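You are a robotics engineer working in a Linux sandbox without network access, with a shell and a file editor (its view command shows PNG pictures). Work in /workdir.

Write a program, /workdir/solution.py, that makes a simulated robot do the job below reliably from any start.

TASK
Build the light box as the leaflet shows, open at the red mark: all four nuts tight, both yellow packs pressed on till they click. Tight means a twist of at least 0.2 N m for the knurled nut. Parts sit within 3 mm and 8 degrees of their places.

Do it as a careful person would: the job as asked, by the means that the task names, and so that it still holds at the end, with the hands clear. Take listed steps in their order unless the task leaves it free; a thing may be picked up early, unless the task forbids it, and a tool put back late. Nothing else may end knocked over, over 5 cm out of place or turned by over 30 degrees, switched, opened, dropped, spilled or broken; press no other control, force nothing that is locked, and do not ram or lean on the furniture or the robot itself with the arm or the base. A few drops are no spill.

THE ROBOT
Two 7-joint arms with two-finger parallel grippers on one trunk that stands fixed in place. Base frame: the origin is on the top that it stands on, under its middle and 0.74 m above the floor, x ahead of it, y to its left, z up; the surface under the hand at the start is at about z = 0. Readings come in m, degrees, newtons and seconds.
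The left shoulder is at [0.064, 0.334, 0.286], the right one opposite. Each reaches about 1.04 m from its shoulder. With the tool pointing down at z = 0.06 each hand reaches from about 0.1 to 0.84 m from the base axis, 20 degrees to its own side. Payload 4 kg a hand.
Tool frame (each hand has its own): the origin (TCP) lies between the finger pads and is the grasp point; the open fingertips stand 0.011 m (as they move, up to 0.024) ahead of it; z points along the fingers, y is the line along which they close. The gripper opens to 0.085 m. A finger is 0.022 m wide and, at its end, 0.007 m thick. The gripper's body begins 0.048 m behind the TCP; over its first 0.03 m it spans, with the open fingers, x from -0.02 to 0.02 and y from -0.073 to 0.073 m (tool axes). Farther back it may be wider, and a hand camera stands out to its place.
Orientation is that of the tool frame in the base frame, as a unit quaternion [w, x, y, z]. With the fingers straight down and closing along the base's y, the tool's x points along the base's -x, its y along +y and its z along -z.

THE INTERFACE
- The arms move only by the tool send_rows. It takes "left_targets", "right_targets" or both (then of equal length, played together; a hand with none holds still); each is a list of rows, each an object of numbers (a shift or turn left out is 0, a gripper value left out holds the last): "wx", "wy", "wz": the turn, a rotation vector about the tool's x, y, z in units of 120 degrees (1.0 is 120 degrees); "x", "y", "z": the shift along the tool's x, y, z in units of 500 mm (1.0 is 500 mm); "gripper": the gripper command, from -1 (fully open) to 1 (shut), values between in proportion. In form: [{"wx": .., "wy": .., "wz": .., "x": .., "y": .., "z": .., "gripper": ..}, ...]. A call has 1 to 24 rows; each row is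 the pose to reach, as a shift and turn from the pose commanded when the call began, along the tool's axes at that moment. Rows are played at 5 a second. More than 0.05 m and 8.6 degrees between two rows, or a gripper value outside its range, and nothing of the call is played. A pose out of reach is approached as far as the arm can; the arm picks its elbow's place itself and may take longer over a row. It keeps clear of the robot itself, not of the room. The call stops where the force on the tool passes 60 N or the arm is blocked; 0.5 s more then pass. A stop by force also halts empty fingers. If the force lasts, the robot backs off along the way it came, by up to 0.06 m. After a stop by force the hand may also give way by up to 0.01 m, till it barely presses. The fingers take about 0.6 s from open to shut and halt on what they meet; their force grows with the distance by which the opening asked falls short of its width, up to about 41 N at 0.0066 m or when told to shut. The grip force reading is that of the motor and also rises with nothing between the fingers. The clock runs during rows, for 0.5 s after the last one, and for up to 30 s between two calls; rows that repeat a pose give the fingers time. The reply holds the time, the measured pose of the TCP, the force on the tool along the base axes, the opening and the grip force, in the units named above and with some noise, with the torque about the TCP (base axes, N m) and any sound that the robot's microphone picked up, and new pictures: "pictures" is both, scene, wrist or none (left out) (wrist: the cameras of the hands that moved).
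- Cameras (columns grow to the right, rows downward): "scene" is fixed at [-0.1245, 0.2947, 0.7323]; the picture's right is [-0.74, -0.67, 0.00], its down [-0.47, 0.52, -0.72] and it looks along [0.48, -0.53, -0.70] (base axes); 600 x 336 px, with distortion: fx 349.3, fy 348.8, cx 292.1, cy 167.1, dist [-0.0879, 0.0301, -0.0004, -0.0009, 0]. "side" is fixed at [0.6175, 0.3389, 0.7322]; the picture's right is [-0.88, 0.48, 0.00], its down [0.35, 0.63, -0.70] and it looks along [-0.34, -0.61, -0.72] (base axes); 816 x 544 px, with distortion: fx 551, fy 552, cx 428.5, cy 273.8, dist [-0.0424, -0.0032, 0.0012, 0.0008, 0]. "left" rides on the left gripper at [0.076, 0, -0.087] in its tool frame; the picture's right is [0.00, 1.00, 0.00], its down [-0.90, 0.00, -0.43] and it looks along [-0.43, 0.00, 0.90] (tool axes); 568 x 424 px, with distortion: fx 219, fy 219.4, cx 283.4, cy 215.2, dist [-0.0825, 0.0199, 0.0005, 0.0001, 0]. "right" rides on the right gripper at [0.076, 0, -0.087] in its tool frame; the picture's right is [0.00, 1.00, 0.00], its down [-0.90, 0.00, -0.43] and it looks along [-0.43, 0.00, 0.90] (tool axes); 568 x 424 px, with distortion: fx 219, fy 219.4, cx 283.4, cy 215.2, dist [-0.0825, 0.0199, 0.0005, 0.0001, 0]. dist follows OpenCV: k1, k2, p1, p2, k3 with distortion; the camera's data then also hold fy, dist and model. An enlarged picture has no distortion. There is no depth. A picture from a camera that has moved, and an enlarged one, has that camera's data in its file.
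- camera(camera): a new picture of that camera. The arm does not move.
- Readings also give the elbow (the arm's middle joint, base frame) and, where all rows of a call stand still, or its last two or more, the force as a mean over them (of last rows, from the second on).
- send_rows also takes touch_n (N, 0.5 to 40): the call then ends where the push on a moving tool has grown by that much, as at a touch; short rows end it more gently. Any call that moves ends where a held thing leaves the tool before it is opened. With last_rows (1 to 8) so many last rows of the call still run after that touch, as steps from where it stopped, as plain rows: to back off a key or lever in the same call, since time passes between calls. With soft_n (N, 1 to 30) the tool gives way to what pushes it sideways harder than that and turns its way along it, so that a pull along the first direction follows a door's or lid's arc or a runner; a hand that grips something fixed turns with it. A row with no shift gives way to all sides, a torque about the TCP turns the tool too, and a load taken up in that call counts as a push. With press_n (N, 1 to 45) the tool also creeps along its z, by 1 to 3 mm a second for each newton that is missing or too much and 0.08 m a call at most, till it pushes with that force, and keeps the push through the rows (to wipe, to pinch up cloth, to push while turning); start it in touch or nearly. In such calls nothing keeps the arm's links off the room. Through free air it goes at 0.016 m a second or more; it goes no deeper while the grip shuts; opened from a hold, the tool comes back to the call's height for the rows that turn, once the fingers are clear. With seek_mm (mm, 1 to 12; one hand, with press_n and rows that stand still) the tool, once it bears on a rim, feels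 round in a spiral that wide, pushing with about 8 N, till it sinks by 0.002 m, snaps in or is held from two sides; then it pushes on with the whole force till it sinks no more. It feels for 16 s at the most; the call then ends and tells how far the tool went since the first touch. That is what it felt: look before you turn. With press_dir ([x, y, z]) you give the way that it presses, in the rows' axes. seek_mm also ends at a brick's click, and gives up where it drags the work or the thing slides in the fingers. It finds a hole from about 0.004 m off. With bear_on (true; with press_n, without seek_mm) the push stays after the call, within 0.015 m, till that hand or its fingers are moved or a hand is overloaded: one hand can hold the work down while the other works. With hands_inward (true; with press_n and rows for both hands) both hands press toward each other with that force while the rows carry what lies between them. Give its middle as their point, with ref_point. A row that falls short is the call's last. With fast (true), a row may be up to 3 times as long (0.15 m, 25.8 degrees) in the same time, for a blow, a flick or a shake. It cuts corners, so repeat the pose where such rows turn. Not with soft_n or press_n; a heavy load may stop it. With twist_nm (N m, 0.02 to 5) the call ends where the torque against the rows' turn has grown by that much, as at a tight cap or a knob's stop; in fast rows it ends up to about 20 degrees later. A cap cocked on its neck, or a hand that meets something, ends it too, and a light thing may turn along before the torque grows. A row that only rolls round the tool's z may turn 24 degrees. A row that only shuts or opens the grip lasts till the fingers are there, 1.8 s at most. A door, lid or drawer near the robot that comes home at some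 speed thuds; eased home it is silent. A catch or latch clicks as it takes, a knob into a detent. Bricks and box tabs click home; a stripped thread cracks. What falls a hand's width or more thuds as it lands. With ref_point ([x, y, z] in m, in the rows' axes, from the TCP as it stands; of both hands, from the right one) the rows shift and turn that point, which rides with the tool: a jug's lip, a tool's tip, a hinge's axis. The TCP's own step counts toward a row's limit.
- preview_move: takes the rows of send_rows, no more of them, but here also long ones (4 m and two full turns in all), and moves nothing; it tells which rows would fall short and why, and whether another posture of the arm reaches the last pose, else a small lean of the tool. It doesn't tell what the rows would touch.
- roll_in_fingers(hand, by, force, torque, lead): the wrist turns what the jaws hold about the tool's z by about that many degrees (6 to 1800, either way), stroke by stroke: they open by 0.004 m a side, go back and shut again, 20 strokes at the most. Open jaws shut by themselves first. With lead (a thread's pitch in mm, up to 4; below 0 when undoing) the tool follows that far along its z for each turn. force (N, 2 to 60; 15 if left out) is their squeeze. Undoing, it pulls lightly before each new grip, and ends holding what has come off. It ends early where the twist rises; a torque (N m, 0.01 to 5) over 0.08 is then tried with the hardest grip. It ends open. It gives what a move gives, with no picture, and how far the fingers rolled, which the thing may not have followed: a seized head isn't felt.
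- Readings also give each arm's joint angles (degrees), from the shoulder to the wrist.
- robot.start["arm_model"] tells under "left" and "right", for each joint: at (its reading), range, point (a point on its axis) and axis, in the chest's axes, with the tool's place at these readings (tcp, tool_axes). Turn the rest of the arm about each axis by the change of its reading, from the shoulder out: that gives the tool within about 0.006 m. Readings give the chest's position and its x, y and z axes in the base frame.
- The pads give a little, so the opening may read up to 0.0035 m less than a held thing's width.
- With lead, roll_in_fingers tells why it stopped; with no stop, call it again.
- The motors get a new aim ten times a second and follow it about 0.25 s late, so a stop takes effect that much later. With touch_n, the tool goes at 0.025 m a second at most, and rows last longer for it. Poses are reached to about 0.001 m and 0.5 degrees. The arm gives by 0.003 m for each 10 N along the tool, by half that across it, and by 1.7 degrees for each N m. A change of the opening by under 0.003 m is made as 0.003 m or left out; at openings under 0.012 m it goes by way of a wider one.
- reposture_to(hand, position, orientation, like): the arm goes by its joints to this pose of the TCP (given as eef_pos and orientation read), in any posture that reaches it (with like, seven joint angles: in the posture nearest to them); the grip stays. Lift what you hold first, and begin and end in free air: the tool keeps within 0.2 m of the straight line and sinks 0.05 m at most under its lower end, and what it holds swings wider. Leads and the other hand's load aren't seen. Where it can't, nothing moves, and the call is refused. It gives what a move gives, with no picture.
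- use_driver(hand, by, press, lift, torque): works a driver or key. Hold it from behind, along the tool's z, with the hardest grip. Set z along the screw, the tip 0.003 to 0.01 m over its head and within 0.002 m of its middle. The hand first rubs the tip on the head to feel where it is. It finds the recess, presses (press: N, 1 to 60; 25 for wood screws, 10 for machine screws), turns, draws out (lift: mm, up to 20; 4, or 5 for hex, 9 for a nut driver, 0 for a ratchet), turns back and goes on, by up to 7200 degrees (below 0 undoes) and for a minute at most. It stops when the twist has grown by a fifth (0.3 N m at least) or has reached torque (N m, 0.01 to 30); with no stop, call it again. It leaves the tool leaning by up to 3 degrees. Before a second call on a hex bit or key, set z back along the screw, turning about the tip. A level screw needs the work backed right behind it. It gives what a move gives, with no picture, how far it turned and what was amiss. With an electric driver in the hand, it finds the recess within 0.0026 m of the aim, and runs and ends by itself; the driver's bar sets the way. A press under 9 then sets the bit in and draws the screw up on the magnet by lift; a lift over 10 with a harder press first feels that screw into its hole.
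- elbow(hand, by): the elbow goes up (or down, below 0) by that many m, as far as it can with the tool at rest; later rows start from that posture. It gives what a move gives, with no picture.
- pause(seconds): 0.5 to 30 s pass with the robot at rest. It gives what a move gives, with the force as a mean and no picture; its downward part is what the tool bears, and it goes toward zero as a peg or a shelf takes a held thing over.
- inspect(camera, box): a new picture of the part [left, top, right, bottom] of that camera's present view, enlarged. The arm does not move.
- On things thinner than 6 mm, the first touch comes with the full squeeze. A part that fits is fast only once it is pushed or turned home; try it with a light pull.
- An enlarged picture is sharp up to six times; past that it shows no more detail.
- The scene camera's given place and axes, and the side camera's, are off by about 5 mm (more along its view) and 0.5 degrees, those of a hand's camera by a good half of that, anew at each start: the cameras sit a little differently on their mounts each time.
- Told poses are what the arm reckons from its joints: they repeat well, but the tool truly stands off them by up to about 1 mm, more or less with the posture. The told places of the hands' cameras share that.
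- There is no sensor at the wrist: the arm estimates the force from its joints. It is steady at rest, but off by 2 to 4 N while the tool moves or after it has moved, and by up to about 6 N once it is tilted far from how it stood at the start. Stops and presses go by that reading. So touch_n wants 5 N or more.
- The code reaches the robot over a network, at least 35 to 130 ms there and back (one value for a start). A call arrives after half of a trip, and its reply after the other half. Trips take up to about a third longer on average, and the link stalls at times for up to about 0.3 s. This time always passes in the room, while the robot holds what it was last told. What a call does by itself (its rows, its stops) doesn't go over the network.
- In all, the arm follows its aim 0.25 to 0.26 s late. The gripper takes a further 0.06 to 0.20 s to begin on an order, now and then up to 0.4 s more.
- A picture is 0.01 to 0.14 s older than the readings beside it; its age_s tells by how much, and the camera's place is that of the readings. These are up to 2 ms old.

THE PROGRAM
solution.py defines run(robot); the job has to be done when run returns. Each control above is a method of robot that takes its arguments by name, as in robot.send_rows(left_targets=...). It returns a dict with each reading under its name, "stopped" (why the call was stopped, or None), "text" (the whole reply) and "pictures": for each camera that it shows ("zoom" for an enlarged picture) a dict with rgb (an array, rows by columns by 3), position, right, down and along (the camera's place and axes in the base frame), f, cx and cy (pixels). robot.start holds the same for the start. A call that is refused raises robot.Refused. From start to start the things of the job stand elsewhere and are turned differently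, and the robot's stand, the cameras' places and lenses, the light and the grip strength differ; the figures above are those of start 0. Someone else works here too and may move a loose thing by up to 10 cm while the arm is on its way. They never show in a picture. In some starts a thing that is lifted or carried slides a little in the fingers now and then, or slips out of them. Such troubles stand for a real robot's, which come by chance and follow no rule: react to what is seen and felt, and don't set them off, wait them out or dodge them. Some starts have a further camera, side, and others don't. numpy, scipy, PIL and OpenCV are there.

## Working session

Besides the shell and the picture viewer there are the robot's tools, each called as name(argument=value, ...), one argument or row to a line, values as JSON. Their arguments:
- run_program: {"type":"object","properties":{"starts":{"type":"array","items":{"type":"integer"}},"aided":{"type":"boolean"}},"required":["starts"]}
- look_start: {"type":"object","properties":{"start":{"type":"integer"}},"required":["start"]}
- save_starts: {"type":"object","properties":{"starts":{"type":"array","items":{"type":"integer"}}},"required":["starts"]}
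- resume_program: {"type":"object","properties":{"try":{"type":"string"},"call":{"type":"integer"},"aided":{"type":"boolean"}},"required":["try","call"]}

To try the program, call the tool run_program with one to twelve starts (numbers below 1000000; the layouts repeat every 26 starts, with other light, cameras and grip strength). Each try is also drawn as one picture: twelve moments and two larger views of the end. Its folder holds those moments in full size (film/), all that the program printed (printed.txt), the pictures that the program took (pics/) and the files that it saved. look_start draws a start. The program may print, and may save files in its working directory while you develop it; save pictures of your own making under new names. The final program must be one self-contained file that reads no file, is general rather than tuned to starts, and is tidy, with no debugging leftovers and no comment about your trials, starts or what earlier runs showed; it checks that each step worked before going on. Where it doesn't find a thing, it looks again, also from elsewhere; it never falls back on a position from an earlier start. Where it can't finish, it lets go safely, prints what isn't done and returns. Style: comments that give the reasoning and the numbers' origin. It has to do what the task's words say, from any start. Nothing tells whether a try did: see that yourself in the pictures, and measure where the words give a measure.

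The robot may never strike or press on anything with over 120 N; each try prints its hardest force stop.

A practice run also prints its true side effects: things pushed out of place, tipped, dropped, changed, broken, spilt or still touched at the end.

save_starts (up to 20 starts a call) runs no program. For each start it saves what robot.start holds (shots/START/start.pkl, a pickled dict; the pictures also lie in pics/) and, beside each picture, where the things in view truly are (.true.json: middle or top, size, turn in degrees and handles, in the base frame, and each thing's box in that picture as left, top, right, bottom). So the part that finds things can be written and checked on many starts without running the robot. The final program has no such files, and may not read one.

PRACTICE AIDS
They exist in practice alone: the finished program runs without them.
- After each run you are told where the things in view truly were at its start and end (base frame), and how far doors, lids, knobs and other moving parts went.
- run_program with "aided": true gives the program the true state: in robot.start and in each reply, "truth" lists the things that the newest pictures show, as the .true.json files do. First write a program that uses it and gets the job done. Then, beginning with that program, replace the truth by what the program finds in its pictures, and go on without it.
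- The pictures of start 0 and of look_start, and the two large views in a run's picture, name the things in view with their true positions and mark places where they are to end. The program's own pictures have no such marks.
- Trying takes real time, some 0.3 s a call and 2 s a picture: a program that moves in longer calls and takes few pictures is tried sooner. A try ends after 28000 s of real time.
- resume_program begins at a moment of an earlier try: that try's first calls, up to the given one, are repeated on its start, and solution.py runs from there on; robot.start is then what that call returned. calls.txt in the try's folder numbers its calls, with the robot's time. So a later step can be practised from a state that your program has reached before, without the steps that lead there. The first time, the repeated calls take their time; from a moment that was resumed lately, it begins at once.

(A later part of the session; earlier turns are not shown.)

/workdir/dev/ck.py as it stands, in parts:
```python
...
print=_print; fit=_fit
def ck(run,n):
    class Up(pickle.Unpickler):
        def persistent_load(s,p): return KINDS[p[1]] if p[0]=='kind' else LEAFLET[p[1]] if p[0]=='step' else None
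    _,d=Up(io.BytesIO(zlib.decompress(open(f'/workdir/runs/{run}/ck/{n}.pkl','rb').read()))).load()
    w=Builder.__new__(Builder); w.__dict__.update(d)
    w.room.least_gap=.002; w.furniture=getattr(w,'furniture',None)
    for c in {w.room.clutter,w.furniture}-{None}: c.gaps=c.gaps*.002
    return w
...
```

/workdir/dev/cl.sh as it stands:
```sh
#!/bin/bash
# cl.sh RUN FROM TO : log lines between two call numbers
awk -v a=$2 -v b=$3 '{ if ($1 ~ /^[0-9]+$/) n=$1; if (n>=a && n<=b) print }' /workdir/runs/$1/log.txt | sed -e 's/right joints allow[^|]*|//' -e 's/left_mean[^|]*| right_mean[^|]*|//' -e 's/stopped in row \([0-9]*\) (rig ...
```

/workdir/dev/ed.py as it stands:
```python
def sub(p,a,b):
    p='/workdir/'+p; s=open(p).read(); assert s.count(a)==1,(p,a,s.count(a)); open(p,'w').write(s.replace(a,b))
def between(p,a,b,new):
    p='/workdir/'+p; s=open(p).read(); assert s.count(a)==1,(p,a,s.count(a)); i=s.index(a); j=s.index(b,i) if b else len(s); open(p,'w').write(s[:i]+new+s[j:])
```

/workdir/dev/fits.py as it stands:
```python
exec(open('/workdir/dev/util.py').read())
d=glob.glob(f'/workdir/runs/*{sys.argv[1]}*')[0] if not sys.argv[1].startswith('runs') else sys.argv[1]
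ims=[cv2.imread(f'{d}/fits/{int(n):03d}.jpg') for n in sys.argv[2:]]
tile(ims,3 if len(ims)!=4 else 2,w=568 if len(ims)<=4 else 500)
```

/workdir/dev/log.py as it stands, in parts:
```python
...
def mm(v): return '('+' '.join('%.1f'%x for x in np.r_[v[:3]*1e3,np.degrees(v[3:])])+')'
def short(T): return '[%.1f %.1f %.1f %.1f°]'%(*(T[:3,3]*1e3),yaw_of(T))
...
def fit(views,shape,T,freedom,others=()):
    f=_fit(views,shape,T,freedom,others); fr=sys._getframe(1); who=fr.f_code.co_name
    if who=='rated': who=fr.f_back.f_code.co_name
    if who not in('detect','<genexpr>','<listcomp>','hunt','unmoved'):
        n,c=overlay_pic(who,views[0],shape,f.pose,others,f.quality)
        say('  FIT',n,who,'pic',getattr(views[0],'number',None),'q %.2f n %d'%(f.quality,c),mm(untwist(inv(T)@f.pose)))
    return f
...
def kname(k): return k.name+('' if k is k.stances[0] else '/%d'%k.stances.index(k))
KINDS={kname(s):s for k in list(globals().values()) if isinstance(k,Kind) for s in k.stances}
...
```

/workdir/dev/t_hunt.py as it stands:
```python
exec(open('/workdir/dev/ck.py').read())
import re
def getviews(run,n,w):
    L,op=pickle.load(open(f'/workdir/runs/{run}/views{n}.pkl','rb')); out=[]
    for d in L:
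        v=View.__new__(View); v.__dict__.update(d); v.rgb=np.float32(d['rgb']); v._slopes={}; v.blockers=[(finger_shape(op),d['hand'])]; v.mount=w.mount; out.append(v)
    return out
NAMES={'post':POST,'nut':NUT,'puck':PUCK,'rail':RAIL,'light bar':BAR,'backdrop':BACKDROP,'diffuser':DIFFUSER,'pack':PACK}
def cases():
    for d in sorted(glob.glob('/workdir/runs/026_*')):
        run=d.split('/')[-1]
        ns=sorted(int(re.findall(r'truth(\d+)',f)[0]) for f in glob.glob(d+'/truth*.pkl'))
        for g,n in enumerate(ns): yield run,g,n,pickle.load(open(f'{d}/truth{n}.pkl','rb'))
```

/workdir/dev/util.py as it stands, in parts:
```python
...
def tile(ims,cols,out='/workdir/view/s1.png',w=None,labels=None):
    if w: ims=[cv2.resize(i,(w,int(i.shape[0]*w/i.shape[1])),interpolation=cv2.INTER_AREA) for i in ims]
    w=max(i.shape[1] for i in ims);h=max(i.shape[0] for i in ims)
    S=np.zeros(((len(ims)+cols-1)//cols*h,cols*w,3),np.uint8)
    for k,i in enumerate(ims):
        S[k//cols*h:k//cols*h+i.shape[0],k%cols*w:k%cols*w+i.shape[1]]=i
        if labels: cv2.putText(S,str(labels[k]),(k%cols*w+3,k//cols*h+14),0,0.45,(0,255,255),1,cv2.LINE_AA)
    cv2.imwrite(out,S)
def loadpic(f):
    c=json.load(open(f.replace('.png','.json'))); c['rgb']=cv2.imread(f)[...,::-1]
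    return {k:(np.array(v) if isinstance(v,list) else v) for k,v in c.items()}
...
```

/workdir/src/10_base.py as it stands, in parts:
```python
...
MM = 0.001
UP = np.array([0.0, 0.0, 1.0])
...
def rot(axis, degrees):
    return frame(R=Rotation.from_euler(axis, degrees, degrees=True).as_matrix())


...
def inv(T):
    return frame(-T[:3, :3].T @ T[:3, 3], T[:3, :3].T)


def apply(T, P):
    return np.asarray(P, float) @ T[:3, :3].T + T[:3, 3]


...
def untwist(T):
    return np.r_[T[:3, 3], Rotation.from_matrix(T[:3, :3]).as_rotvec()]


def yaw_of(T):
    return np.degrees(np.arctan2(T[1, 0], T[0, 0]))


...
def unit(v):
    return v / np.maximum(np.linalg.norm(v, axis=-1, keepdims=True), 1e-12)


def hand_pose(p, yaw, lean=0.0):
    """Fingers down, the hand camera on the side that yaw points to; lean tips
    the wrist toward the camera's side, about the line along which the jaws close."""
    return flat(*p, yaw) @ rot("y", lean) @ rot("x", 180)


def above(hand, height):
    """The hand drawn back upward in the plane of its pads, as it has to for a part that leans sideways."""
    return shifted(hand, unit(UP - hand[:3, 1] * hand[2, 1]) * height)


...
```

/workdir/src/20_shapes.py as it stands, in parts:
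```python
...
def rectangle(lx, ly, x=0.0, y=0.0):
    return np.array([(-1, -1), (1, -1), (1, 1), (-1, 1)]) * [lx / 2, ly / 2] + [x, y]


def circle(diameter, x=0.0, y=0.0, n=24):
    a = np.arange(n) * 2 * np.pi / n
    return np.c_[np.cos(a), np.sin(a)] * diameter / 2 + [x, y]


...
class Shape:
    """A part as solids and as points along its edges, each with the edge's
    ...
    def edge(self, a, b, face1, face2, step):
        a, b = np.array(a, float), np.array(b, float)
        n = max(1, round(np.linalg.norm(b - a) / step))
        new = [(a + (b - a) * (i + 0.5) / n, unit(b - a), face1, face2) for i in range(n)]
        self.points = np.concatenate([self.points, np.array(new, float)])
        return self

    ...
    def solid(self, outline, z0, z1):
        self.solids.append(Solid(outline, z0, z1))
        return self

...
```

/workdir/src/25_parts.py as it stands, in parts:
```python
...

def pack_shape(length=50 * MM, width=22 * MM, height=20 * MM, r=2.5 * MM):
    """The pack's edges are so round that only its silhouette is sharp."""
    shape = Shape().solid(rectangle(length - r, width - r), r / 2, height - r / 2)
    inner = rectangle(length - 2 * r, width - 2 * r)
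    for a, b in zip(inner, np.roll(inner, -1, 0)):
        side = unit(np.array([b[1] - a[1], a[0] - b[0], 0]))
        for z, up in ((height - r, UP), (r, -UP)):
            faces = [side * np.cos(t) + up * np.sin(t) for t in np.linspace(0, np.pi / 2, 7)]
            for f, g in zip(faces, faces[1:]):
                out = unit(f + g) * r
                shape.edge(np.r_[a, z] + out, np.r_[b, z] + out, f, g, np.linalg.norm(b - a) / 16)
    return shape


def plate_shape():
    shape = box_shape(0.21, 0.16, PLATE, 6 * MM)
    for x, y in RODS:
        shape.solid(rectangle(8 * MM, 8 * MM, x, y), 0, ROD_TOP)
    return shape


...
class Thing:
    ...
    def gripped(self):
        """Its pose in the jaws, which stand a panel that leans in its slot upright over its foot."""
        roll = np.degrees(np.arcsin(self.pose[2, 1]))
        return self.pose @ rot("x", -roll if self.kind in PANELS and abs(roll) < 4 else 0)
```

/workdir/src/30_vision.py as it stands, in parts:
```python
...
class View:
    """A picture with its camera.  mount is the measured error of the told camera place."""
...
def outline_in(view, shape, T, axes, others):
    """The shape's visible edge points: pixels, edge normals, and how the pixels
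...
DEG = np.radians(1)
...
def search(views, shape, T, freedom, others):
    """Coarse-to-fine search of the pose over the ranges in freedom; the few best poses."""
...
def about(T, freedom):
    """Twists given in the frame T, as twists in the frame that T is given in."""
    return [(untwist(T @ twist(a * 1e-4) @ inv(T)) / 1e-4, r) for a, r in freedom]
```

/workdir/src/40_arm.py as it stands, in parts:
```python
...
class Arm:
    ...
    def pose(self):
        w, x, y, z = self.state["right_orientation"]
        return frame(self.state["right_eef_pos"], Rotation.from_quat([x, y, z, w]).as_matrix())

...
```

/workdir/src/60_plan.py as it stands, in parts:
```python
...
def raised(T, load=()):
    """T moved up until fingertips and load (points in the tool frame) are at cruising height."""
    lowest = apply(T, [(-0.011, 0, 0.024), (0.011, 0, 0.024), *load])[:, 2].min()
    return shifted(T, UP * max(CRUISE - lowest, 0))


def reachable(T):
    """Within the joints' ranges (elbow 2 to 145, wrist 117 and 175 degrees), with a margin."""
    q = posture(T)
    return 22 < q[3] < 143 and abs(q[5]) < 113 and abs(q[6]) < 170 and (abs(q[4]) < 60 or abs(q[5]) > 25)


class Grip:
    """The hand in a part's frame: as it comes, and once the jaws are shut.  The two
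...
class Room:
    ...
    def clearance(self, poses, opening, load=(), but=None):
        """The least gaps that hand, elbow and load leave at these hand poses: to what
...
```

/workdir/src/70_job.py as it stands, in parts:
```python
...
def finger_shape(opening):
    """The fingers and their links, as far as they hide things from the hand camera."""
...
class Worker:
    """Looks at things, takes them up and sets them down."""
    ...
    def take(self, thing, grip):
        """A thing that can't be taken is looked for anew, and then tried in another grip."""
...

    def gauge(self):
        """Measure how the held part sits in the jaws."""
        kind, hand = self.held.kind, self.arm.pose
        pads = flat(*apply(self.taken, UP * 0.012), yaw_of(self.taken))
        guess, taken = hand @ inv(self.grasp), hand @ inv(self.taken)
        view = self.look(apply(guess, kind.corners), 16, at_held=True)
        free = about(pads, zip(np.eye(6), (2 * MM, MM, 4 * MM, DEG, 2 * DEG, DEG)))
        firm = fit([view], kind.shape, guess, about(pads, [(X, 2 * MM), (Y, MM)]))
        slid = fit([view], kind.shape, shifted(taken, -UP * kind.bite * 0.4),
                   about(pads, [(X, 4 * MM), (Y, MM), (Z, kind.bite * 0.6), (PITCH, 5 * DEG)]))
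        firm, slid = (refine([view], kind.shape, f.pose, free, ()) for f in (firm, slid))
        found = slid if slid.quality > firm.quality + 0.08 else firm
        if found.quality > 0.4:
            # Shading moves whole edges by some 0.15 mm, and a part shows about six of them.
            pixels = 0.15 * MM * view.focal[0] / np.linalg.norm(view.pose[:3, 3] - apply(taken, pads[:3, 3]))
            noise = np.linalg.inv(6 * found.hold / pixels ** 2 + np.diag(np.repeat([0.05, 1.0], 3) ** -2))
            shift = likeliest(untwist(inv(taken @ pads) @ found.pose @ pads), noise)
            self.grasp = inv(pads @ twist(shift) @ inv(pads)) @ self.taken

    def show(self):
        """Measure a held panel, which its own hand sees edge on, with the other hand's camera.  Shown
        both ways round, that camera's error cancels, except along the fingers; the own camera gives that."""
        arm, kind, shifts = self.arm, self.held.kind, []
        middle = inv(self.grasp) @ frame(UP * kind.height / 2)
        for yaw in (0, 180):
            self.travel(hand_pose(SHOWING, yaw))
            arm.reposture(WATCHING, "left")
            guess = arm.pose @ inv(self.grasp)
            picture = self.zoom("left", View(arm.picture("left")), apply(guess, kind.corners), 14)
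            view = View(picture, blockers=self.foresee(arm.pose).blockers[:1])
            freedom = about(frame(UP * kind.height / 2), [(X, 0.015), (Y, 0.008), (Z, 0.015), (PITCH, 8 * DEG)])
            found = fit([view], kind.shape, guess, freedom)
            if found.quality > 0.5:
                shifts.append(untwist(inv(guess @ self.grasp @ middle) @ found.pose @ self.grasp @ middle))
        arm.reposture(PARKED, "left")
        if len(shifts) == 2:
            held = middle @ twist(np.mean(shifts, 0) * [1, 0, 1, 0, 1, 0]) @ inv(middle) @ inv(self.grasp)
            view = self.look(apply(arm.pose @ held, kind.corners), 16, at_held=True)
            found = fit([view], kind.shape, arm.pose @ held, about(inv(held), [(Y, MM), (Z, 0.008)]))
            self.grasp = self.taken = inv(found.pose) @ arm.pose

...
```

```bash
cd /workdir && ls runs/034_start16/ck | sort -n | tail -8 | tr '\n' ' '; cat > dev/t_why2.py <<'E'
exec(open('/workdir/dev/ck.py').read())
say=lambda *a:None
w=ck(sys.argv[1],int(sys.argv[2])); room=w.room; room.bumps=[]
t=[t for t in room.loose if kname(t.kind)==sys.argv[3]][0]; k=t.kind
print(mm(t.middle),[ (kname(x.kind),short(x.pose)) for x in room.loose],short(room.base))
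for turn in range(0,360,30):
    row=[]
    for lean in (-48,-36,-24,-12,0,12,24,36,48):
        g=Grip(k,lean,0,0); low=t.gripped@rot('z',turn)@g.coming; high=raised(low,g.load)
        way=[above(low,z) for z in np.arange(0,high[2,3]-low[2,3]+.02,.02)]
        gap,d=room.clearance(way,g.opening,(),but=t)
        row.append('%d%d %3.0f/%3.0f'%(g.fits,reachable(low) and reachable(high),gap*1e3,d*1e3))
    print('%4d'%yaw_of(t.pose@rot('z',turn)),*row,sep='|')
E
python dev/t_why2.py 034_start16 877 nut/2; ls runs/034_start16/exam*
```

```text
721.pkl 742.pkl 756.pkl 771.pkl 797.pkl 824.pkl 851.pkl 877.pkl (453.1 -129.9 7.7) [('pack', '[151.9 -389.3 0.0 11.7°]'), ('pack', '[446.1 -181.5 0.0 51.7°]'), ('nut/2', '[453.0 -130.2 -0.3 -0.0°]')] [403.5 -8.7 0.0 -92.3°]
   0|11 -30/ 60|11 -27/ 58|10 -27/ 52|11 -29/ 31|11 -30/  7|11 -31/-29|11 -21/-53|11 -17/-72|10 -12/-128
  29|10 -13/ 32|11 -15/ 34|11 -19/ 34|11 -24/ 37|11 -30/ 13|11 -41/-11|11 -28/-35|10 -21/-62|10 -18/-100
  59|11  -2/ 10|11 -11/ 22|10 -25/ 40|11 -20/ 40|11 -30/ 34|11 -49/ 21|11 -41/  6|11 -34/-18|10 -27/-42
  90|11  -1/-36|11 -11/-16|11 -24/ 10|11 -23/ 28|11 -30/ 28|11 -45/ 28|11 -42/ 28|11 -42/ 28|11 -46/ 28
 120|11  -6/ -4|11 -11/  4|11 -12/ 16|11 -12/ 26|11 -30/ 34|11 -37/ 40|11 -42/ 46|11 -26/ 52|11 -36/ 58
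 150|11 -10/-56|11 -11/-32|11 -11/  0|11 -20/ 20|11 -30/ 48|11 -37/ 64|11 -42/ 74|11 -41/ 74|11 -42/ 74
 179|10 -12/-128|11 -17/-66|11 -20/ -6|11 -31/ 16|11 -30/ 42|11 -29/ 46|10 -27/ 52|10 -27/ 58|11 -30/ 60
-150|10 -18/-100|10 -21/-38|10 -28/  0|10 -41/ 20|10 -30/ 48|10 -24/ 40|10 -16/ 34|10 -15/ 34|10 -13/ 32
-120|10 -27/-26|11 -34/  4|11 -41/ 16|11 -49/ 26|11 -30/ 34|11 -23/ 35|10  -5/ 27|10  -2/ 17|11  -2/  3
 -89|11 -46/ 28|11 -42/ 28|11 -42/ 28|11 -45/ 28|11 -30/ 27|11 -23/  3|11   0/-15|11   2/-35|11  -1/-47
 -59|11 -24/ 58|11 -26/ 52|11 -42/ 46|11 -37/ 40|11 -30/ 34|11 -23/ 23|11  -6/ 11|11  -6/  3|11  -6/ -2
 -29|11 -42/ 74|11 -41/ 74|11 -42/ 63|11 -37/ 39|11 -30/ 17|11 -20/ -7|11 -13/-31|11 -10/-48|11 -10/-66
runs/034_start16/exam117.pkl
runs/034_start16/exam129.pkl
runs/034_start16/exam152.pkl
runs/034_start16/exam155.pkl
runs/034_start16/exam167.pkl
runs/034_start16/exam171.pkl
runs/034_start16/exam175.pkl
runs/034_start16/exam179.pkl
runs/034_start16/exam183.pkl
runs/034_start16/exam27.pkl
runs/034_start16/exam34.pkl
runs/034_start16/exam79.pkl
runs/034_start16/exam91.pkl
```

```bash
cd /workdir && python dev/fits.py runs/034_start16 167 168 169 171 172 173; dev/cl.sh 034_start16 851 858 160
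```

```text
852 send 1 grip 0.20 t 2562.8 p 325.1 -200.0 224.5 F [2.4, 0.6, 0.1] w 33.6 0.0  
853 repo 0  t 2572.9 p 444.2 -141.3 219.7 F [1.5, 0.9, 3.1] w 33.6 0.0  
  FIT 182 measure pic 854 q 0.88 n 128 (0.0 0.1 -0.0 0.0 0.0 0.0)
855 send 1  t 2573.8 p 444.3 -141.2 219.8 F [1.5, 0.9, 3.2] w 33.6 0.1  
856 send 8 touch_n=12 t 2578.0 p 445.2 -142.0 144.4 F [1.7, 0.2, 4.5] w 33.6 0.1 TOUCH 5  
PRINT nut: the hand met something above the nut
857 repo 0  t 2578.9 p 444.9 -142.1 144.4 F [1.8, 0.1, 4.0] w 33.6 0.1  
858 send 6  t 2580.7 p 443.6 -141.3 219.1 F [1.7, 1.1, 2.3] w 33.6 0.1  
```

View /workdir/view/s1.png

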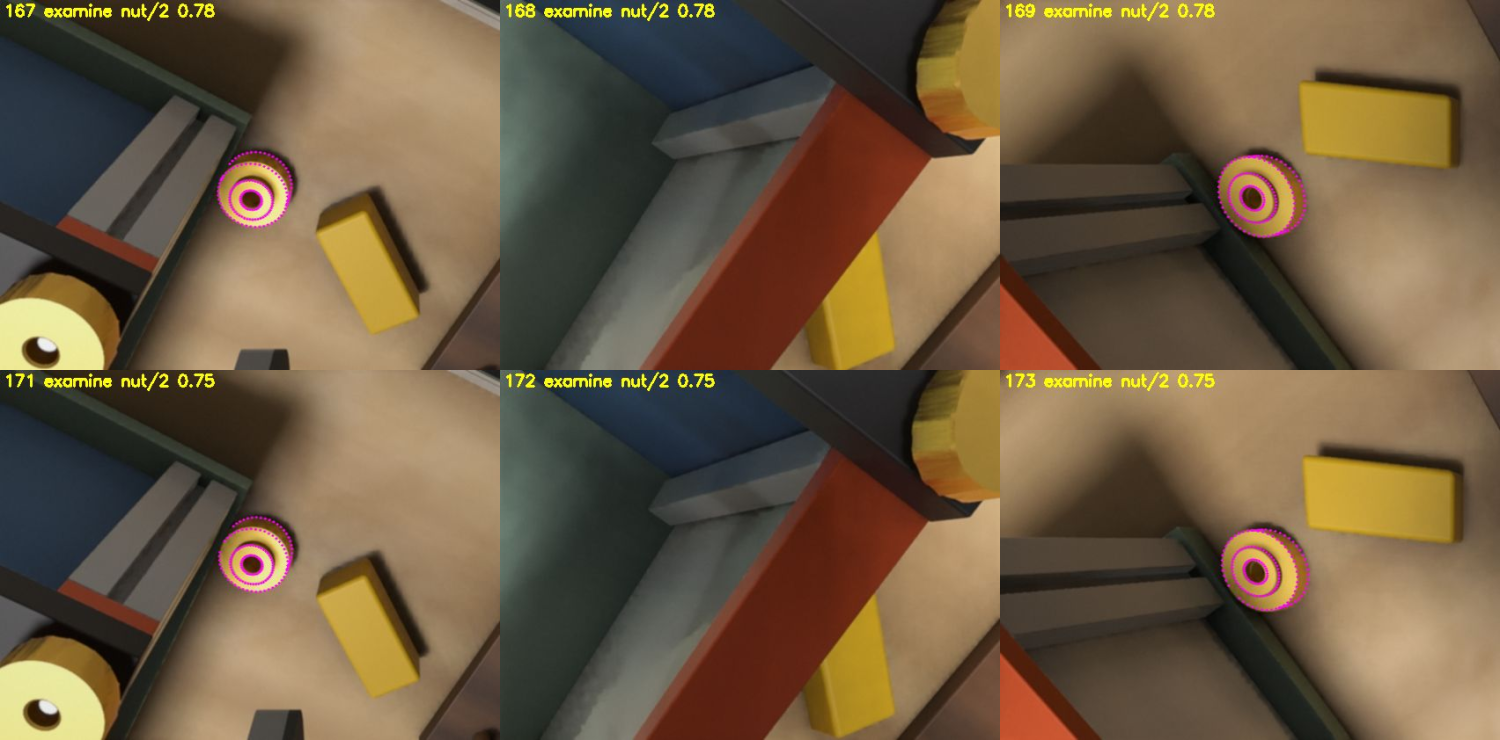

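```bash
cd /workdir && ls runs/034_start21/pics | sed -n '1,8p;400,404p'; cat runs/034_start21/pics/$(ls runs/034_start21/pics | grep json | sed -n 200p); echo; sed -n 804,806p runs/034_start21/calls.txt | cut -c1-200; grep -n "^def \|^[a-zA-Z_]*=" dev/util.py; cat dev/ed.py
```

```text
000_left.json
000_left.png
000_right.json
000_right.png
000_scene.json
000_scene.png
000_side.json
000_side.png
523_right.png
525_right.json
525_right.png
527_right.json
527_right.png
{"position": [0.5506, -0.1744, 0.435], "right": [-0.0028, -1.0, -0.0002], "down": [-0.9027, 0.0025, 0.4304], "along": [-0.4304, 0.0014, -0.9027], "f": 219.0, "cx": 283.4, "cy": 215.2, "fy": 219.4, "dist": [-0.0825, 0.0199, 0.0005, 0.0001, 0], "model": "radial", "age_s": 0.022}
804 2436.0 s inspect
805 2436.1 s camera
806 2436.3 s inspect
4:def src(*pre):
6:def draw(view,items,scale=1,crop=False):
12:def tile(ims,cols,out='/workdir/view/s1.png',w=None,labels=None):
20:def loadpic(f):
23:def ortho(view,T,x0,x1,y0,y1,z,res=0.1e-3,grid=1e-3,gain=1.0):
36:def fitdims(views,make,p0,names=None,reach=(6,4,3,2,2)):
def sub(p,a,b):
    p='/workdir/'+p; s=open(p).read(); assert s.count(a)==1,(p,a,s.count(a)); open(p,'w').write(s.replace(a,b))
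def between(p,a,b,new):
    p='/workdir/'+p; s=open(p).read(); assert s.count(a)==1,(p,a,s.count(a)); i=s.index(a); j=s.index(b,i) if b else len(s); open(p,'w').write(s[:i]+new+s[j:])
```

```bash
cd /workdir && python - <<'E'
exec(open('dev/ed.py').read())
between('src/25_parts.py','def pack_shape(','def plate_shape','''def pack_shape(size=np.array([50, 22, 20]) * MM, r=2.5 * MM):
    """The pack's edges are so round that only its silhouette is sharp."""
    shape, half = Shape().solid(rectangle(*size[:2] - r), r / 2, size[2] - r / 2), size / 2 - r
    for along, u, v in (np.roll(np.eye(3), k, 0) for k in range(3)):
        facets = circle(2) @ [u, v]
        for f, g in zip(facets, np.roll(facets, -1, 0)):
            out = unit(f + g)
            middle = UP * size[2] / 2 + np.sign(out) * half + out * r
            shape.edge(middle - along * half, middle + along * half, f, g, along @ half / 8)
    return shape


''')
E
sed -n 20,23p dev/util.py; ls runs/034_start21/pics | awk -F_ '$1>795 && $1<810' | tr '\n' ' '
cat > dev/t_gauge.py <<'E'
exec(open('/workdir/dev/ck.py').read())
say=lambda *a:None
import re
kindname=sys.argv[1]; ims=[]
for r in sys.argv[2:]:
    L=open(r+'/log.txt').read().split('\n'); take=None; n=0; seen=set()
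    for l in L:
        if l.startswith('CHECKPOINT'): n=int(l.split()[1])
        if l.startswith('TAKE'): take=l
        m=re.match(r'  FIT (\d+) gauge pic (\d+)',l)
        if m and take.split()[1]==kindname and m[2] not in seen:
            seen.add(m[2]); w=ck(r.split('/')[-1],n); kind=KINDS[kindname]
            f=glob.glob(f'{r}/pics/{int(m[2]):03d}_zoom.png')
            if not f: continue
            pic=loadpic(f[0][:-4]); a=re.search(r'lean (\S+) at \((\S+) (\S+) (\S+)\) turn (\S+)',take); lean,x,y,z,turn=map(float,a.groups())
            w.taken=w.grasp=hand_pose(np.array([x,y,z])*MM,turn,lean); w.held=Thing(kind,None)
            # hand pose from the logged position and the picture's axes are not recoverable from a zoom: use the neighbouring wide picture
            g=glob.glob(f'{r}/pics/{int(m[2])+1:03d}_right.png')
            if not g: continue
            hand=View(loadpic(g[0][:-4])).told@inv(w.camera)
            class A: pose=hand
            w.arm=A; v=View(pic,w.mount,[(finger_shape(kind.width),hand)]); w.look=lambda *a,**k:v
            qs=[]; _r=refine
            def refine(*a):
                x=_r(*a); qs.append(x); return x
            Worker.gauge.__closure__[0].cell_contents if 0 else None
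            TRUTH[0]=None; w.gauge(); refine=_r
            print(r[5:],m[2],'lean %3.0f'%lean,'q %.2f %.2f'%(qs[-2].quality,qs[-1].quality),mm(untwist(inv(hand@inv(w.taken))@qs[-2].pose)),'->',mm(untwist(w.taken@inv(w.grasp))))
            im=np.ascontiguousarray(np.uint8(v.rgb[...,::-1]))
            for u,vv in outline_in(v,kind.shape,qs[-2].pose,np.eye(6)[:1],())[0]: cv2.circle(im,(int(u*8),int(vv*8)),7,(255,0,255),-1,cv2.LINE_AA,3)
            ims.append(im)
tile(ims[:6],3,w=500)
E
python dev/t_gauge.py pack runs/034_start{21,23,24,25,12,17,18,19}
```

```text
def loadpic(f):
    c=json.load(open(f.replace('.png','.json'))); c['rgb']=cv2.imread(f)[...,::-1]
    return {k:(np.array(v) if isinstance(v,list) else v) for k,v in c.items()}
def ortho(view,T,x0,x1,y0,y1,z,res=0.1e-3,grid=1e-3,gain=1.0):
802_zoom.json 802_zoom.png 805_zoom.json 805_zoom.png 808_zoom.json 808_zoom.png Traceback (most recent call last):
  File "/workdir/dev/t_gauge.py", line 15, in <module>
    pic=loadpic(f[0][:-4]); a=re.search(r'lean (\S+) at \((\S+) (\S+) (\S+)\) turn (\S+)',take); lean,x,y,z,turn=map(float,a.groups())
  File "<string>", line 21, in loadpic
FileNotFoundError: [Errno 2] No such file or directory: 'runs/034_start24/pics/785_zoom'
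```

```bash
cd /workdir && ls runs/034_start21/pics | grep png | sort -n | awk -F_ '$1>760 && $1<830' | tr '\n' ' '; ls runs/034_start21/pics | grep -c png; grep -cE "inspect|camera" runs/034_start21/calls.txt; grep -E "inspect|camera" runs/034_start21/calls.txt | awk '$1>760 && $1<830 {printf "%s%s ",$1,substr($4,1,1)}'; cat dev/t_h1.py | head -12
```

```text
763_zoom.png 766_zoom.png 769_zoom.png 781_zoom.png 785_zoom.png 792_zoom.png 793_right.png 794_zoom.png 802_zoom.png 805_zoom.png 808_zoom.png 820_zoom.png 823_zoom.png 315
311
762i 765i 772i 773c 774i 791i 794i 797i 804i 805c 806i exec(open('/workdir/dev/t_hunt.py').read()); exec(open('/workdir/dev/h1.py').read())
sel=sys.argv[1:]
for run,g,n,tr in cases():
    if g!=2 or run[9:] not in sel: continue
    first=min(int(f.split('/')[-1][:-4]) for f in glob.glob(f'runs/{run}/ck/*.pkl')); w=ck(run,first); views=getviews(run,n,w); room=w.room
    w2=ck(run,n); room.base=fit(views,BASE.shape,w2.room.base,on_table(.006,3)).pose
    kept=[]; qs=[]
    for t in room.loose:
        f=rated(nearest_views(views,t.kind,t.pose),w.wood,t.kind,t.pose,standing(t.kind,2*MM,1),room.bodies(t))
        d=min([np.linalg.norm(x['centre']-apply(t.pose,UP*t.kind.height/2))*1e3 for x in tr if t.kind.name in x['name']],default=-1)
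        qs.append('%s %.2f/%.0f'%(t.kind.name[:4],f.quality,d))
        if f.quality>0.68: kept.append(t)
```

```bash
cd /workdir && cat >> dev/ck.py <<'E'
def picmap(r):
    calls=[int(l.split()[0]) for l in open(r+'/calls.txt') if l.split()[-1] in('inspect','camera')]
    pics=sorted((f for f in glob.glob(r+'/pics/*.png') if not f.split('/')[-1].startswith('000')),key=lambda f:int(f.split('/')[-1].split('_')[0]))
    return dict(zip(calls,pics))
E
python - <<'E'
exec(open('dev/ed.py').read())
sub('dev/t_gauge.py',"""            f=glob.glob(f'{r}/pics/{int(m[2]):03d}_zoom.png')
            if not f: continue
            pic=loadpic(f[0][:-4]);""","""            pm=picmap(r); pic=loadpic(pm[int(m[2])]);""")
sub('dev/t_gauge.py',"""            g=glob.glob(f'{r}/pics/{int(m[2])+1:03d}_right.png')
            if not g: continue
            hand=View(loadpic(g[0][:-4]))""","""            hand=View(loadpic(pm[int(m[2])+1]))""")
E
python dev/t_gauge.py pack runs/034_start{21,23,24,25,12,17,18,19}
```

```text
034_start21 772 lean  -0 q 0.82 0.82 (0.7 0.2 1.3 -0.1 0.1 -0.2) -> (0.3 0.1 0.6 -0.0 0.2 -0.1)
034_start21 804 lean  18 q 0.66 0.85 (-0.9 0.4 0.1 -0.1 0.2 -0.0) -> (-0.0 0.3 0.5 -0.0 0.4 -0.1)
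034_start21 907 lean  12 q 0.69 0.86 (0.6 -0.0 0.1 -0.3 0.4 0.3) -> (0.2 0.1 0.7 -0.0 2.8 0.2)
034_start21 959 lean  12 q 0.65 0.74 (0.3 0.0 -0.3 -0.3 0.2 0.2) -> (-0.1 0.2 0.5 -0.0 3.0 0.0)
034_start21 1011 lean  12 q 0.67 0.81 (-1.0 0.0 -0.2 -0.2 -0.4 0.1) -> (-1.2 0.2 0.9 -0.1 2.7 -0.2)
034_start21 1062 lean  12 q 0.72 0.79 (0.5 0.2 0.6 -0.5 1.1 -0.2) -> (0.1 0.2 0.4 -0.1 0.1 -0.1)
034_start21 1114 lean  12 q 0.69 0.85 (0.3 -0.0 -0.2 -0.3 0.5 0.3) -> (-0.0 0.1 0.4 -0.0 2.9 0.2)
034_start21 1166 lean  12 q 0.68 0.79 (-0.9 -0.1 -0.4 -0.3 0.0 0.2) -> (-2.2 0.2 -0.4 -0.0 4.2 -0.1)
034_start23 755 lean -30 q 0.85 0.93 (-0.7 -0.0 0.4 0.5 -0.0 0.1) -> (-0.6 -0.1 0.2 0.1 0.0 0.0)Traceback (most recent call last):
  File "/workdir/dev/t_gauge.py", line 13, in <module>
    pm=picmap(r); pic=loadpic(pm[int(m[2])]); a=re.search(r'lean (\S+) at \((\S+) (\S+) (\S+)\) turn (\S+)',take); lean,x,y,z,turn=map(float,a.groups())
                              ~~^^^^^^^^^^^
KeyError: 982
```

View /workdir/view/s1.png

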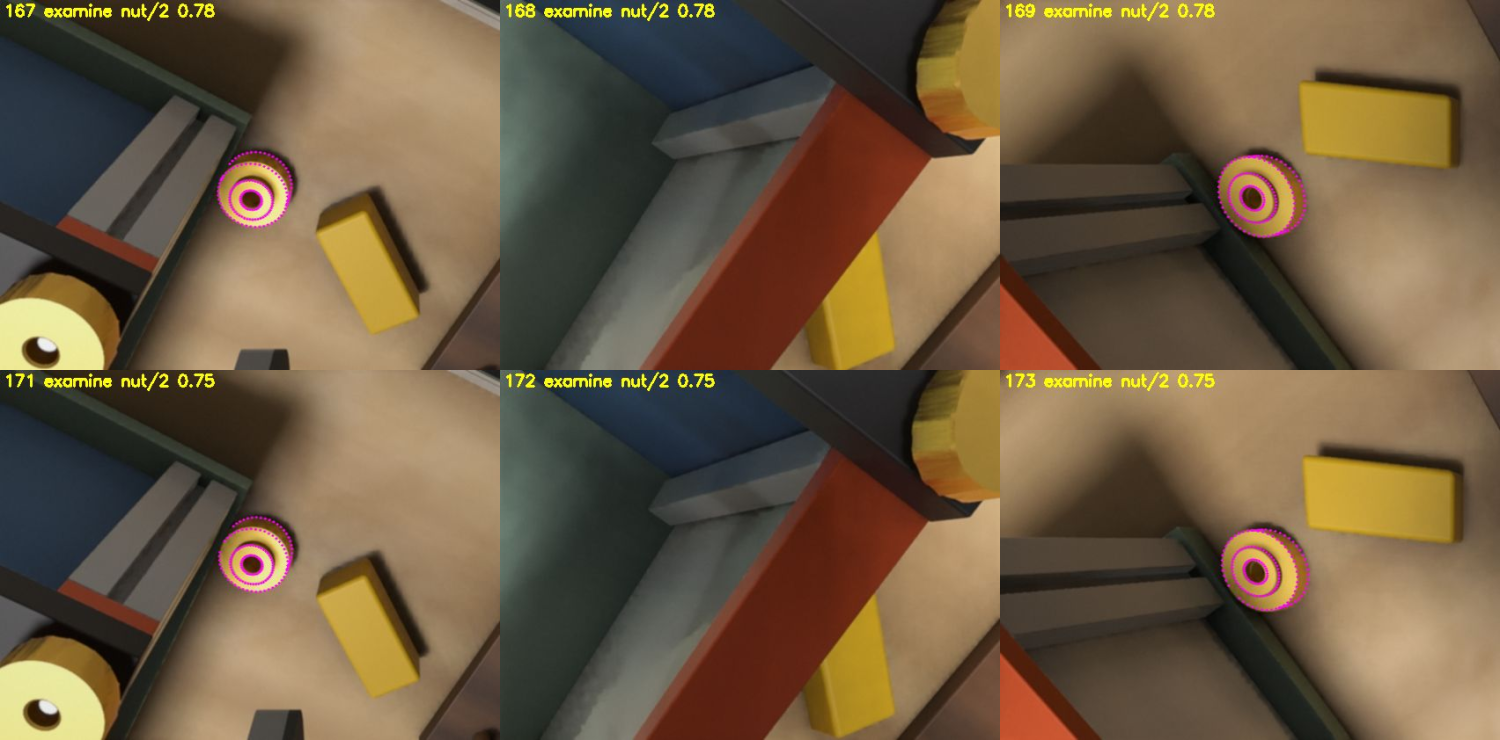

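```bash
cd /workdir && python - <<'E'
exec(open('dev/ed.py').read())
between('dev/ck.py','def picmap(r):',None,'''def picmap(r):
    calls=[int(l.split()[0]) for l in open(r+'/calls.txt') if l.split()[-1] in('inspect','camera')]
    for ref in [int(l.split()[0]) for l in open(r+'/log.txt') if ' REFUSED ' in l]: calls=[c+(c>=ref) for c in calls]
    pics=sorted((f for f in glob.glob(r+'/pics/*.png') if not f.split('/')[-1].startswith('000')),key=lambda f:int(f.split('/')[-1].split('_')[0]))
    return dict(zip(calls,pics))
''')
E
python dev/t_gauge.py pack runs/034_start{21,23,24,25,12,17,18,19} | tail -14
```

```text
034_start23 982 lean  -0 q 0.87 0.87 (0.0 -0.2 0.7 0.0 0.5 -0.3) -> (-0.1 -0.3 0.5 -0.0 0.2 -0.1)
034_start23 1037 lean  -0 q 0.83 0.84 (0.2 -0.2 0.6 0.3 0.6 -0.3) -> (0.1 -0.4 0.5 -0.0 0.2 -0.1)
034_start24 755 lean   6 q 0.91 0.92 (-0.5 0.1 0.5 -0.1 0.7 -0.1) -> (-0.5 0.1 0.4 -0.0 0.2 -0.1)
034_start24 785 lean  18 q 0.72 0.90 (0.0 -0.3 0.6 -0.1 -0.3 0.1) -> (-0.0 -0.3 0.6 -0.1 -0.0 -0.1)
034_start25 869 lean  -0 q 0.87 0.82 (0.3 0.3 0.0 0.8 -0.3 0.5) -> (0.2 0.1 -0.0 0.0 -0.0 0.0)
034_start25 900 lean  12 q 0.80 0.83 (0.6 0.5 -0.4 -0.2 -0.3 0.1) -> (0.5 0.6 -0.3 0.0 -0.0 -0.0)
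034_start12 760 lean  -0 q 0.79 0.88 (-0.4 -0.5 -0.3 0.5 0.2 0.0) -> (-0.4 -0.4 0.3 0.1 -0.0 -0.0)
034_start12 809 lean  -0 q 0.85 0.87 (-0.2 -0.4 -0.1 1.1 -0.3 -0.1) -> (-0.2 -0.6 -0.1 0.0 -0.0 -0.0)
034_start17 714 lean  36 q 0.86 0.88 (0.2 0.5 0.2 -1.1 0.2 0.3) -> (0.2 0.6 0.1 -0.1 0.1 0.1)
034_start17 768 lean   6 q 0.89 0.76 (0.1 -0.3 0.2 0.0 -0.1 0.2) -> (0.1 -0.3 0.1 -0.0 0.0 0.0)
034_start18 764 lean  -0 q 0.90 0.84 (0.3 0.1 -0.2 -1.1 -0.2 -0.1) -> (0.3 0.3 -0.1 -0.1 -0.1 -0.2)
034_start18 797 lean  48 q 0.97 0.97 (-0.3 0.3 0.1 0.1 -0.0 -0.2) -> (-0.2 0.2 0.2 0.0 -0.0 0.0)
034_start19 818 lean  -0 q 0.80 0.85 (0.1 0.0 0.2 0.1 0.1 -0.1) -> (0.2 -0.0 0.1 -0.0 0.0 -0.0)
034_start19 889 lean  12 q 0.71 0.89 (0.4 -0.7 -0.3 -1.9 -0.0 0.4) -> (0.4 -0.2 -0.1 -0.1 0.1 0.1)
```

View /workdir/view/s1.png

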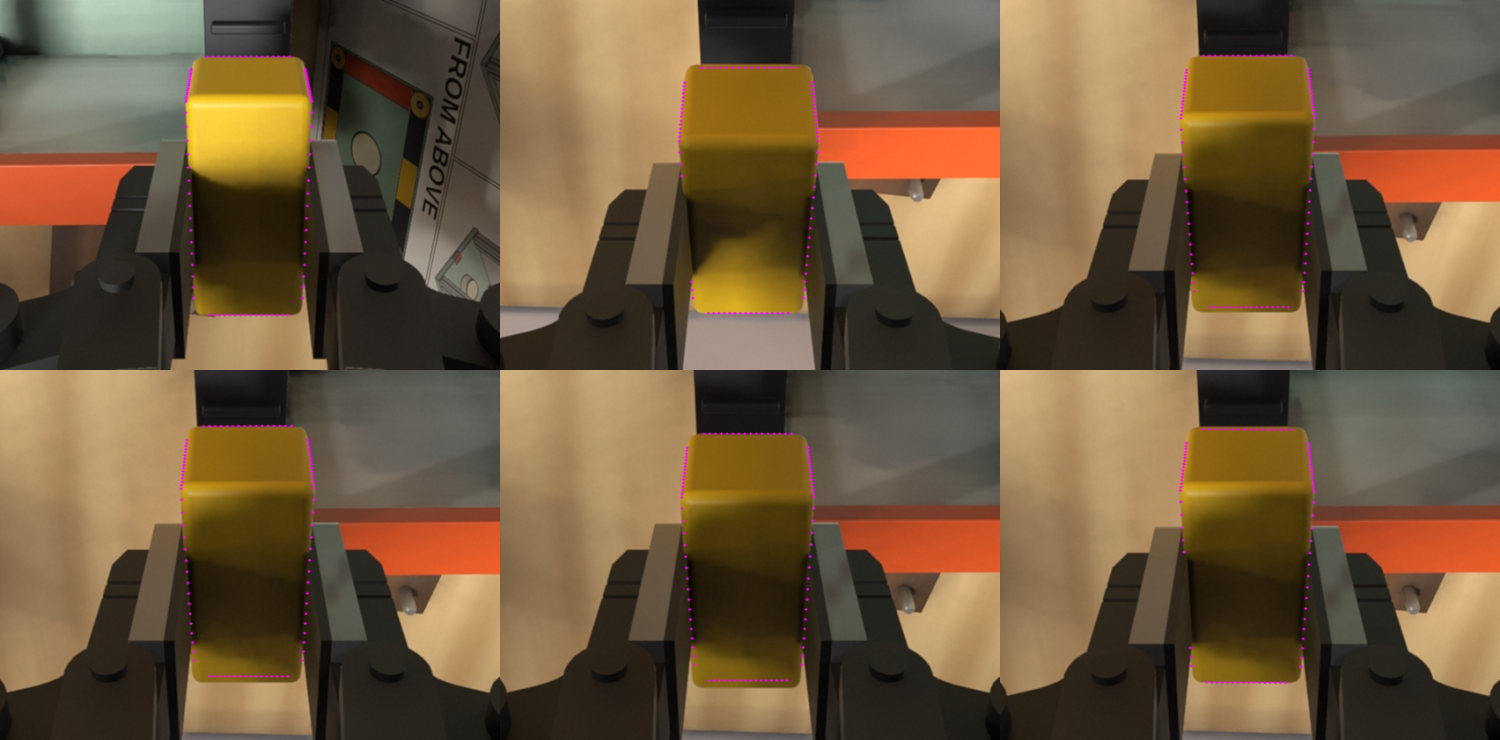

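```bash
cd /workdir && cp src/70_job.py /tmp/70_old.py && python - <<'E'
exec(open('dev/ed.py').read())
sub('src/70_job.py',"""        firm = fit([view], kind.shape, guess, about(pads, [(X, 2 * MM), (Y, MM)]))
""","""        eye = apply(inv(taken @ pads), view.pose[:3, 3])
        depth = np.r_[unit(eye), 0, 0, 0]
        firm = fit([view], kind.shape, guess, about(pads, [(X, 2 * MM), (Y, MM), (depth, 2 * MM)]))
""")
sub('src/70_job.py',"""            # Shading moves whole edges by some 0.15 mm, and a part shows about six of them.
            pixels = 0.15 * MM * view.focal[0] / np.linalg.norm(view.pose[:3, 3] - apply(taken, pads[:3, 3]))
            noise = np.linalg.inv(6 * found.hold / pixels ** 2 + np.diag(np.repeat([0.05, 1.0], 3) ** -2))
""","""            # Shading moves whole edges by some 0.15 mm, and a part shows about six of them.
            # Along its view, the camera's place is only known to a millimetre.
            pixels = 0.15 * MM * view.focal[0] / np.linalg.norm(eye)
            noise = np.linalg.inv(6 * found.hold / pixels ** 2 + np.diag(np.repeat([0.05, 1.0], 3) ** -2))
            noise += np.outer(depth, depth) * MM ** 2
""")
E
cat > dev/t_gauge.py <<'E'
exec(open('/workdir/dev/ck.py').read())
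say=lambda *a:None
import re,textwrap
old=open('/tmp/70_old.py').read(); old=textwrap.dedent(old[old.index('    def gauge(self)'):old.index('    def show(self)')]); exec(old); old_gauge=gauge
stat={}
for r in sys.argv[2:]:
    L=open(r+'/log.txt').read().split('\n'); take=None; n=0; pm=picmap(r); pic_no=None
    for l in L:
        if l.startswith('CHECKPOINT'): n=int(l.split()[1])
        if l.startswith('TAKE'): take=l; first=True
        m=re.match(r'  FIT (\d+) gauge pic (\d+)',l)
        if m: pic_no=int(m[2])
        if l.startswith('  GAUGE') and first and (sys.argv[1] in('all',take.split()[1])):
            first=False; kn=take[5:take.index(' [')]; kind=KINDS[kn]
            if pic_no+1 not in pm or 'right' not in pm[pic_no+1]: continue
            w=ck(r.split('/')[-1],n); pic=loadpic(pm[pic_no]); a=re.search(r'lean (\S+) at \((\S+) (\S+) (\S+)\) turn (\S+)',take); lean,x,y,z,turn=map(float,a.groups())
            hand=View(loadpic(pm[pic_no+1])).told@inv(w.camera)
            class A: pose=hand
            w.arm=A; v=View(pic,w.mount,[(finger_shape(kind.width),hand)]); w.look=lambda *a,**k:v; res=[]
            for g in old_gauge,Worker.gauge:
                w.taken=w.grasp=hand_pose(np.array([x,y,z])*MM,turn,lean); w.held=Thing(kind,None); TRUTH[0]=None; g(w); res.append(untwist(w.taken@inv(w.grasp)))
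            d=res[1]-res[0]; stat.setdefault(kn,[]).append(res)
            if np.abs(d[:3]).max()>.6*MM or np.abs(d[3:]).max()>.8*DEG or np.abs(res[1][:3]).max()>1.6*MM: print(r[-2:],pic_no,kn,'%.0f'%lean,mm(res[0]),'->',mm(res[1]),l[l.find('TRUE'):][8:] if 'TRUE' in l else '')
for k,v in stat.items(): v=np.array(v); print(k,len(v),mm(np.median(np.abs(v[:,0]),0)),mm(np.median(np.abs(v[:,1]),0)))
E
time python dev/t_gauge.py all runs/034_start* 2>&1 | cut -c1-150
```

```text
12 338 post 36 (-2.2 0.1 -1.1 -0.1 0.7 0.1) -> (-0.8 0.0 -0.8 -0.1 0.4 0.1)  (-0.2 0.6 -0.0) tilt 0
12 392 diffuser -0 (0.7 0.2 -0.0 -0.0 -0.4 -0.3) -> (-0.2 0.2 -0.1 -0.0 0.1 -0.3)  (-1.3 -0.2 0.5) tilt 0
12 480 rail -0 (0.1 0.0 -2.1 0.0 -0.4 -0.1) -> (1.1 -0.0 -0.6 -0.0 -0.5 -0.1)  (0.3 0.5 -0.6) tilt 0
13 239 backdrop -0 (4.7 0.3 -18.5 -0.0 -3.0 0.3) -> (4.8 0.3 -18.4 -0.0 -3.0 0.3)  (-0.6 2.0 -18.0) tilt 2
13 288 diffuser -0 (0.4 0.4 0.8 -0.0 0.0 0.1) -> (-0.0 0.4 0.2 -0.0 -0.0 0.1)  (-0.2 -0.1 0.0) tilt 0
16 243 backdrop -18 (0.1 0.2 -1.5 -0.0 -1.2 -0.1) -> (-1.2 0.2 -0.1 -0.0 -0.1 -0.1)  (-0.3 3.6 -2.8) tilt 3
16 419 rail -0 (-0.1 -0.0 -2.9 0.0 -0.1 -0.2) -> (1.2 0.0 -0.7 0.0 -0.4 -0.2)  (0.0 -0.1 0.2) tilt 0
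18 417 rail 18 (0.9 0.5 0.9 0.0 -0.2 0.4) -> (0.0 0.5 0.4 0.0 -0.3 0.4)  (-0.4 0.4 -0.7) tilt 0
19 153 post -0 (-7.4 -0.2 0.3 -0.1 4.5 0.0) -> (-7.4 -0.2 0.3 -0.1 4.5 0.0)  (-0.4 0.9 0.8) tilt 4
19 516 light bar -0 (0.8 -0.3 0.9 -0.0 -0.2 0.0) -> (0.2 -0.3 0.2 -0.0 -0.3 0.0)  (-0.1 0.4 1.2) tilt 0
21 152 post -0 (-1.8 0.4 -3.7 -0.0 0.1 -0.0) -> (0.1 0.4 -0.6 -0.0 0.3 -0.0)  (1.0 0.3 1.3) tilt 0
21 243 post -0 (-0.0 0.4 -29.4 -0.0 -0.7 -0.0) -> (0.3 0.4 -29.1 -0.0 -0.7 -0.0)  (-0.1 1.4 0.2) tilt 0
21 505 light bar -0 (-0.4 0.6 0.9 0.0 -0.6 0.1) -> (-1.0 0.6 0.5 0.0 -0.0 0.1)  (-0.1 0.1 2.1) tilt 1
21 907 pack 12 (0.2 0.1 0.7 -0.0 2.8 0.2) -> (-0.1 0.1 0.4 -0.0 0.5 0.2) 
21 959 pack 12 (-0.1 0.2 0.5 -0.0 3.0 0.0) -> (-0.2 0.2 0.4 -0.0 0.5 -0.0) 
21 1062 pack 12 (0.1 0.2 0.4 -0.1 0.1 -0.1) -> (0.9 0.4 -0.4 -0.1 -0.0 -0.4) 
21 1114 pack 12 (-0.0 0.1 0.4 -0.0 2.9 0.2) -> (-0.1 0.1 0.3 -0.0 0.5 0.2) 
21 1166 pack 12 (-2.2 0.2 -0.4 -0.0 4.2 -0.1) -> (-2.1 0.2 -0.3 -0.0 4.2 -0.1) 
22 68 puck 12 (-0.4 0.0 -0.9 -0.2 -0.3 0.0) -> (0.3 0.1 -0.4 -0.2 -0.2 0.0)  (-0.2 -0.1 0.1) tilt 1
23 426 light bar -0 (0.1 -0.4 -3.2 -0.0 -0.6 -0.3) -> (0.1 -0.4 -3.1 -0.0 -0.6 -0.3)  (0.4 -0.0 2.2) tilt 0
24 346 diffuser -0 (-0.5 0.0 -0.2 0.1 -0.1 -0.1) -> (0.3 0.0 -0.3 0.1 -0.2 -0.1)  (0.4 0.0 -1.1) tilt 0
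24 373 diffuser -0 (0.2 0.2 0.8 0.1 -0.1 -0.1) -> (0.1 0.2 0.1 0.0 -0.2 -0.1)  (0.7 0.2 0.9) tilt 0
25 562 light bar 30 (0.1 -0.6 -3.2 -0.0 -0.5 -0.0) -> (0.1 -0.6 -3.2 -0.0 -0.5 -0.0)  (-0.5 -1.0 1.9) tilt 0
puck 12 (0.4 0.3 0.1 0.0 0.1 0.0) (0.3 0.3 0.1 0.0 0.1 0.0)
post 49 (0.5 0.2 0.2 0.2 0.1 0.1) (0.4 0.2 0.1 0.2 0.1 0.1)
backdrop 11 (0.4 0.2 0.1 0.0 0.1 0.1) (0.3 0.2 0.1 0.0 0.1 0.1)
diffuser 21 (0.3 0.2 0.2 0.0 0.1 0.1) (0.2 0.2 0.1 0.0 0.1 0.1)
rail 23 (0.3 0.2 0.3 0.0 0.2 0.1) (0.4 0.2 0.2 0.0 0.3 0.1)
light bar 22 (0.3 0.2 0.5 0.0 0.2 0.1) (0.2 0.2 0.2 0.0 0.3 0.1)
nut 42 (0.4 0.2 0.3 0.0 0.1 0.0) (0.4 0.2 0.2 0.0 0.1 0.0)
pack 23 (0.2 0.2 0.4 0.0 0.1 0.1) (0.3 0.2 0.2 0.0 0.1 0.1)
real	0m52.887s
user	0m51.994s
sys	0m0.672s
```

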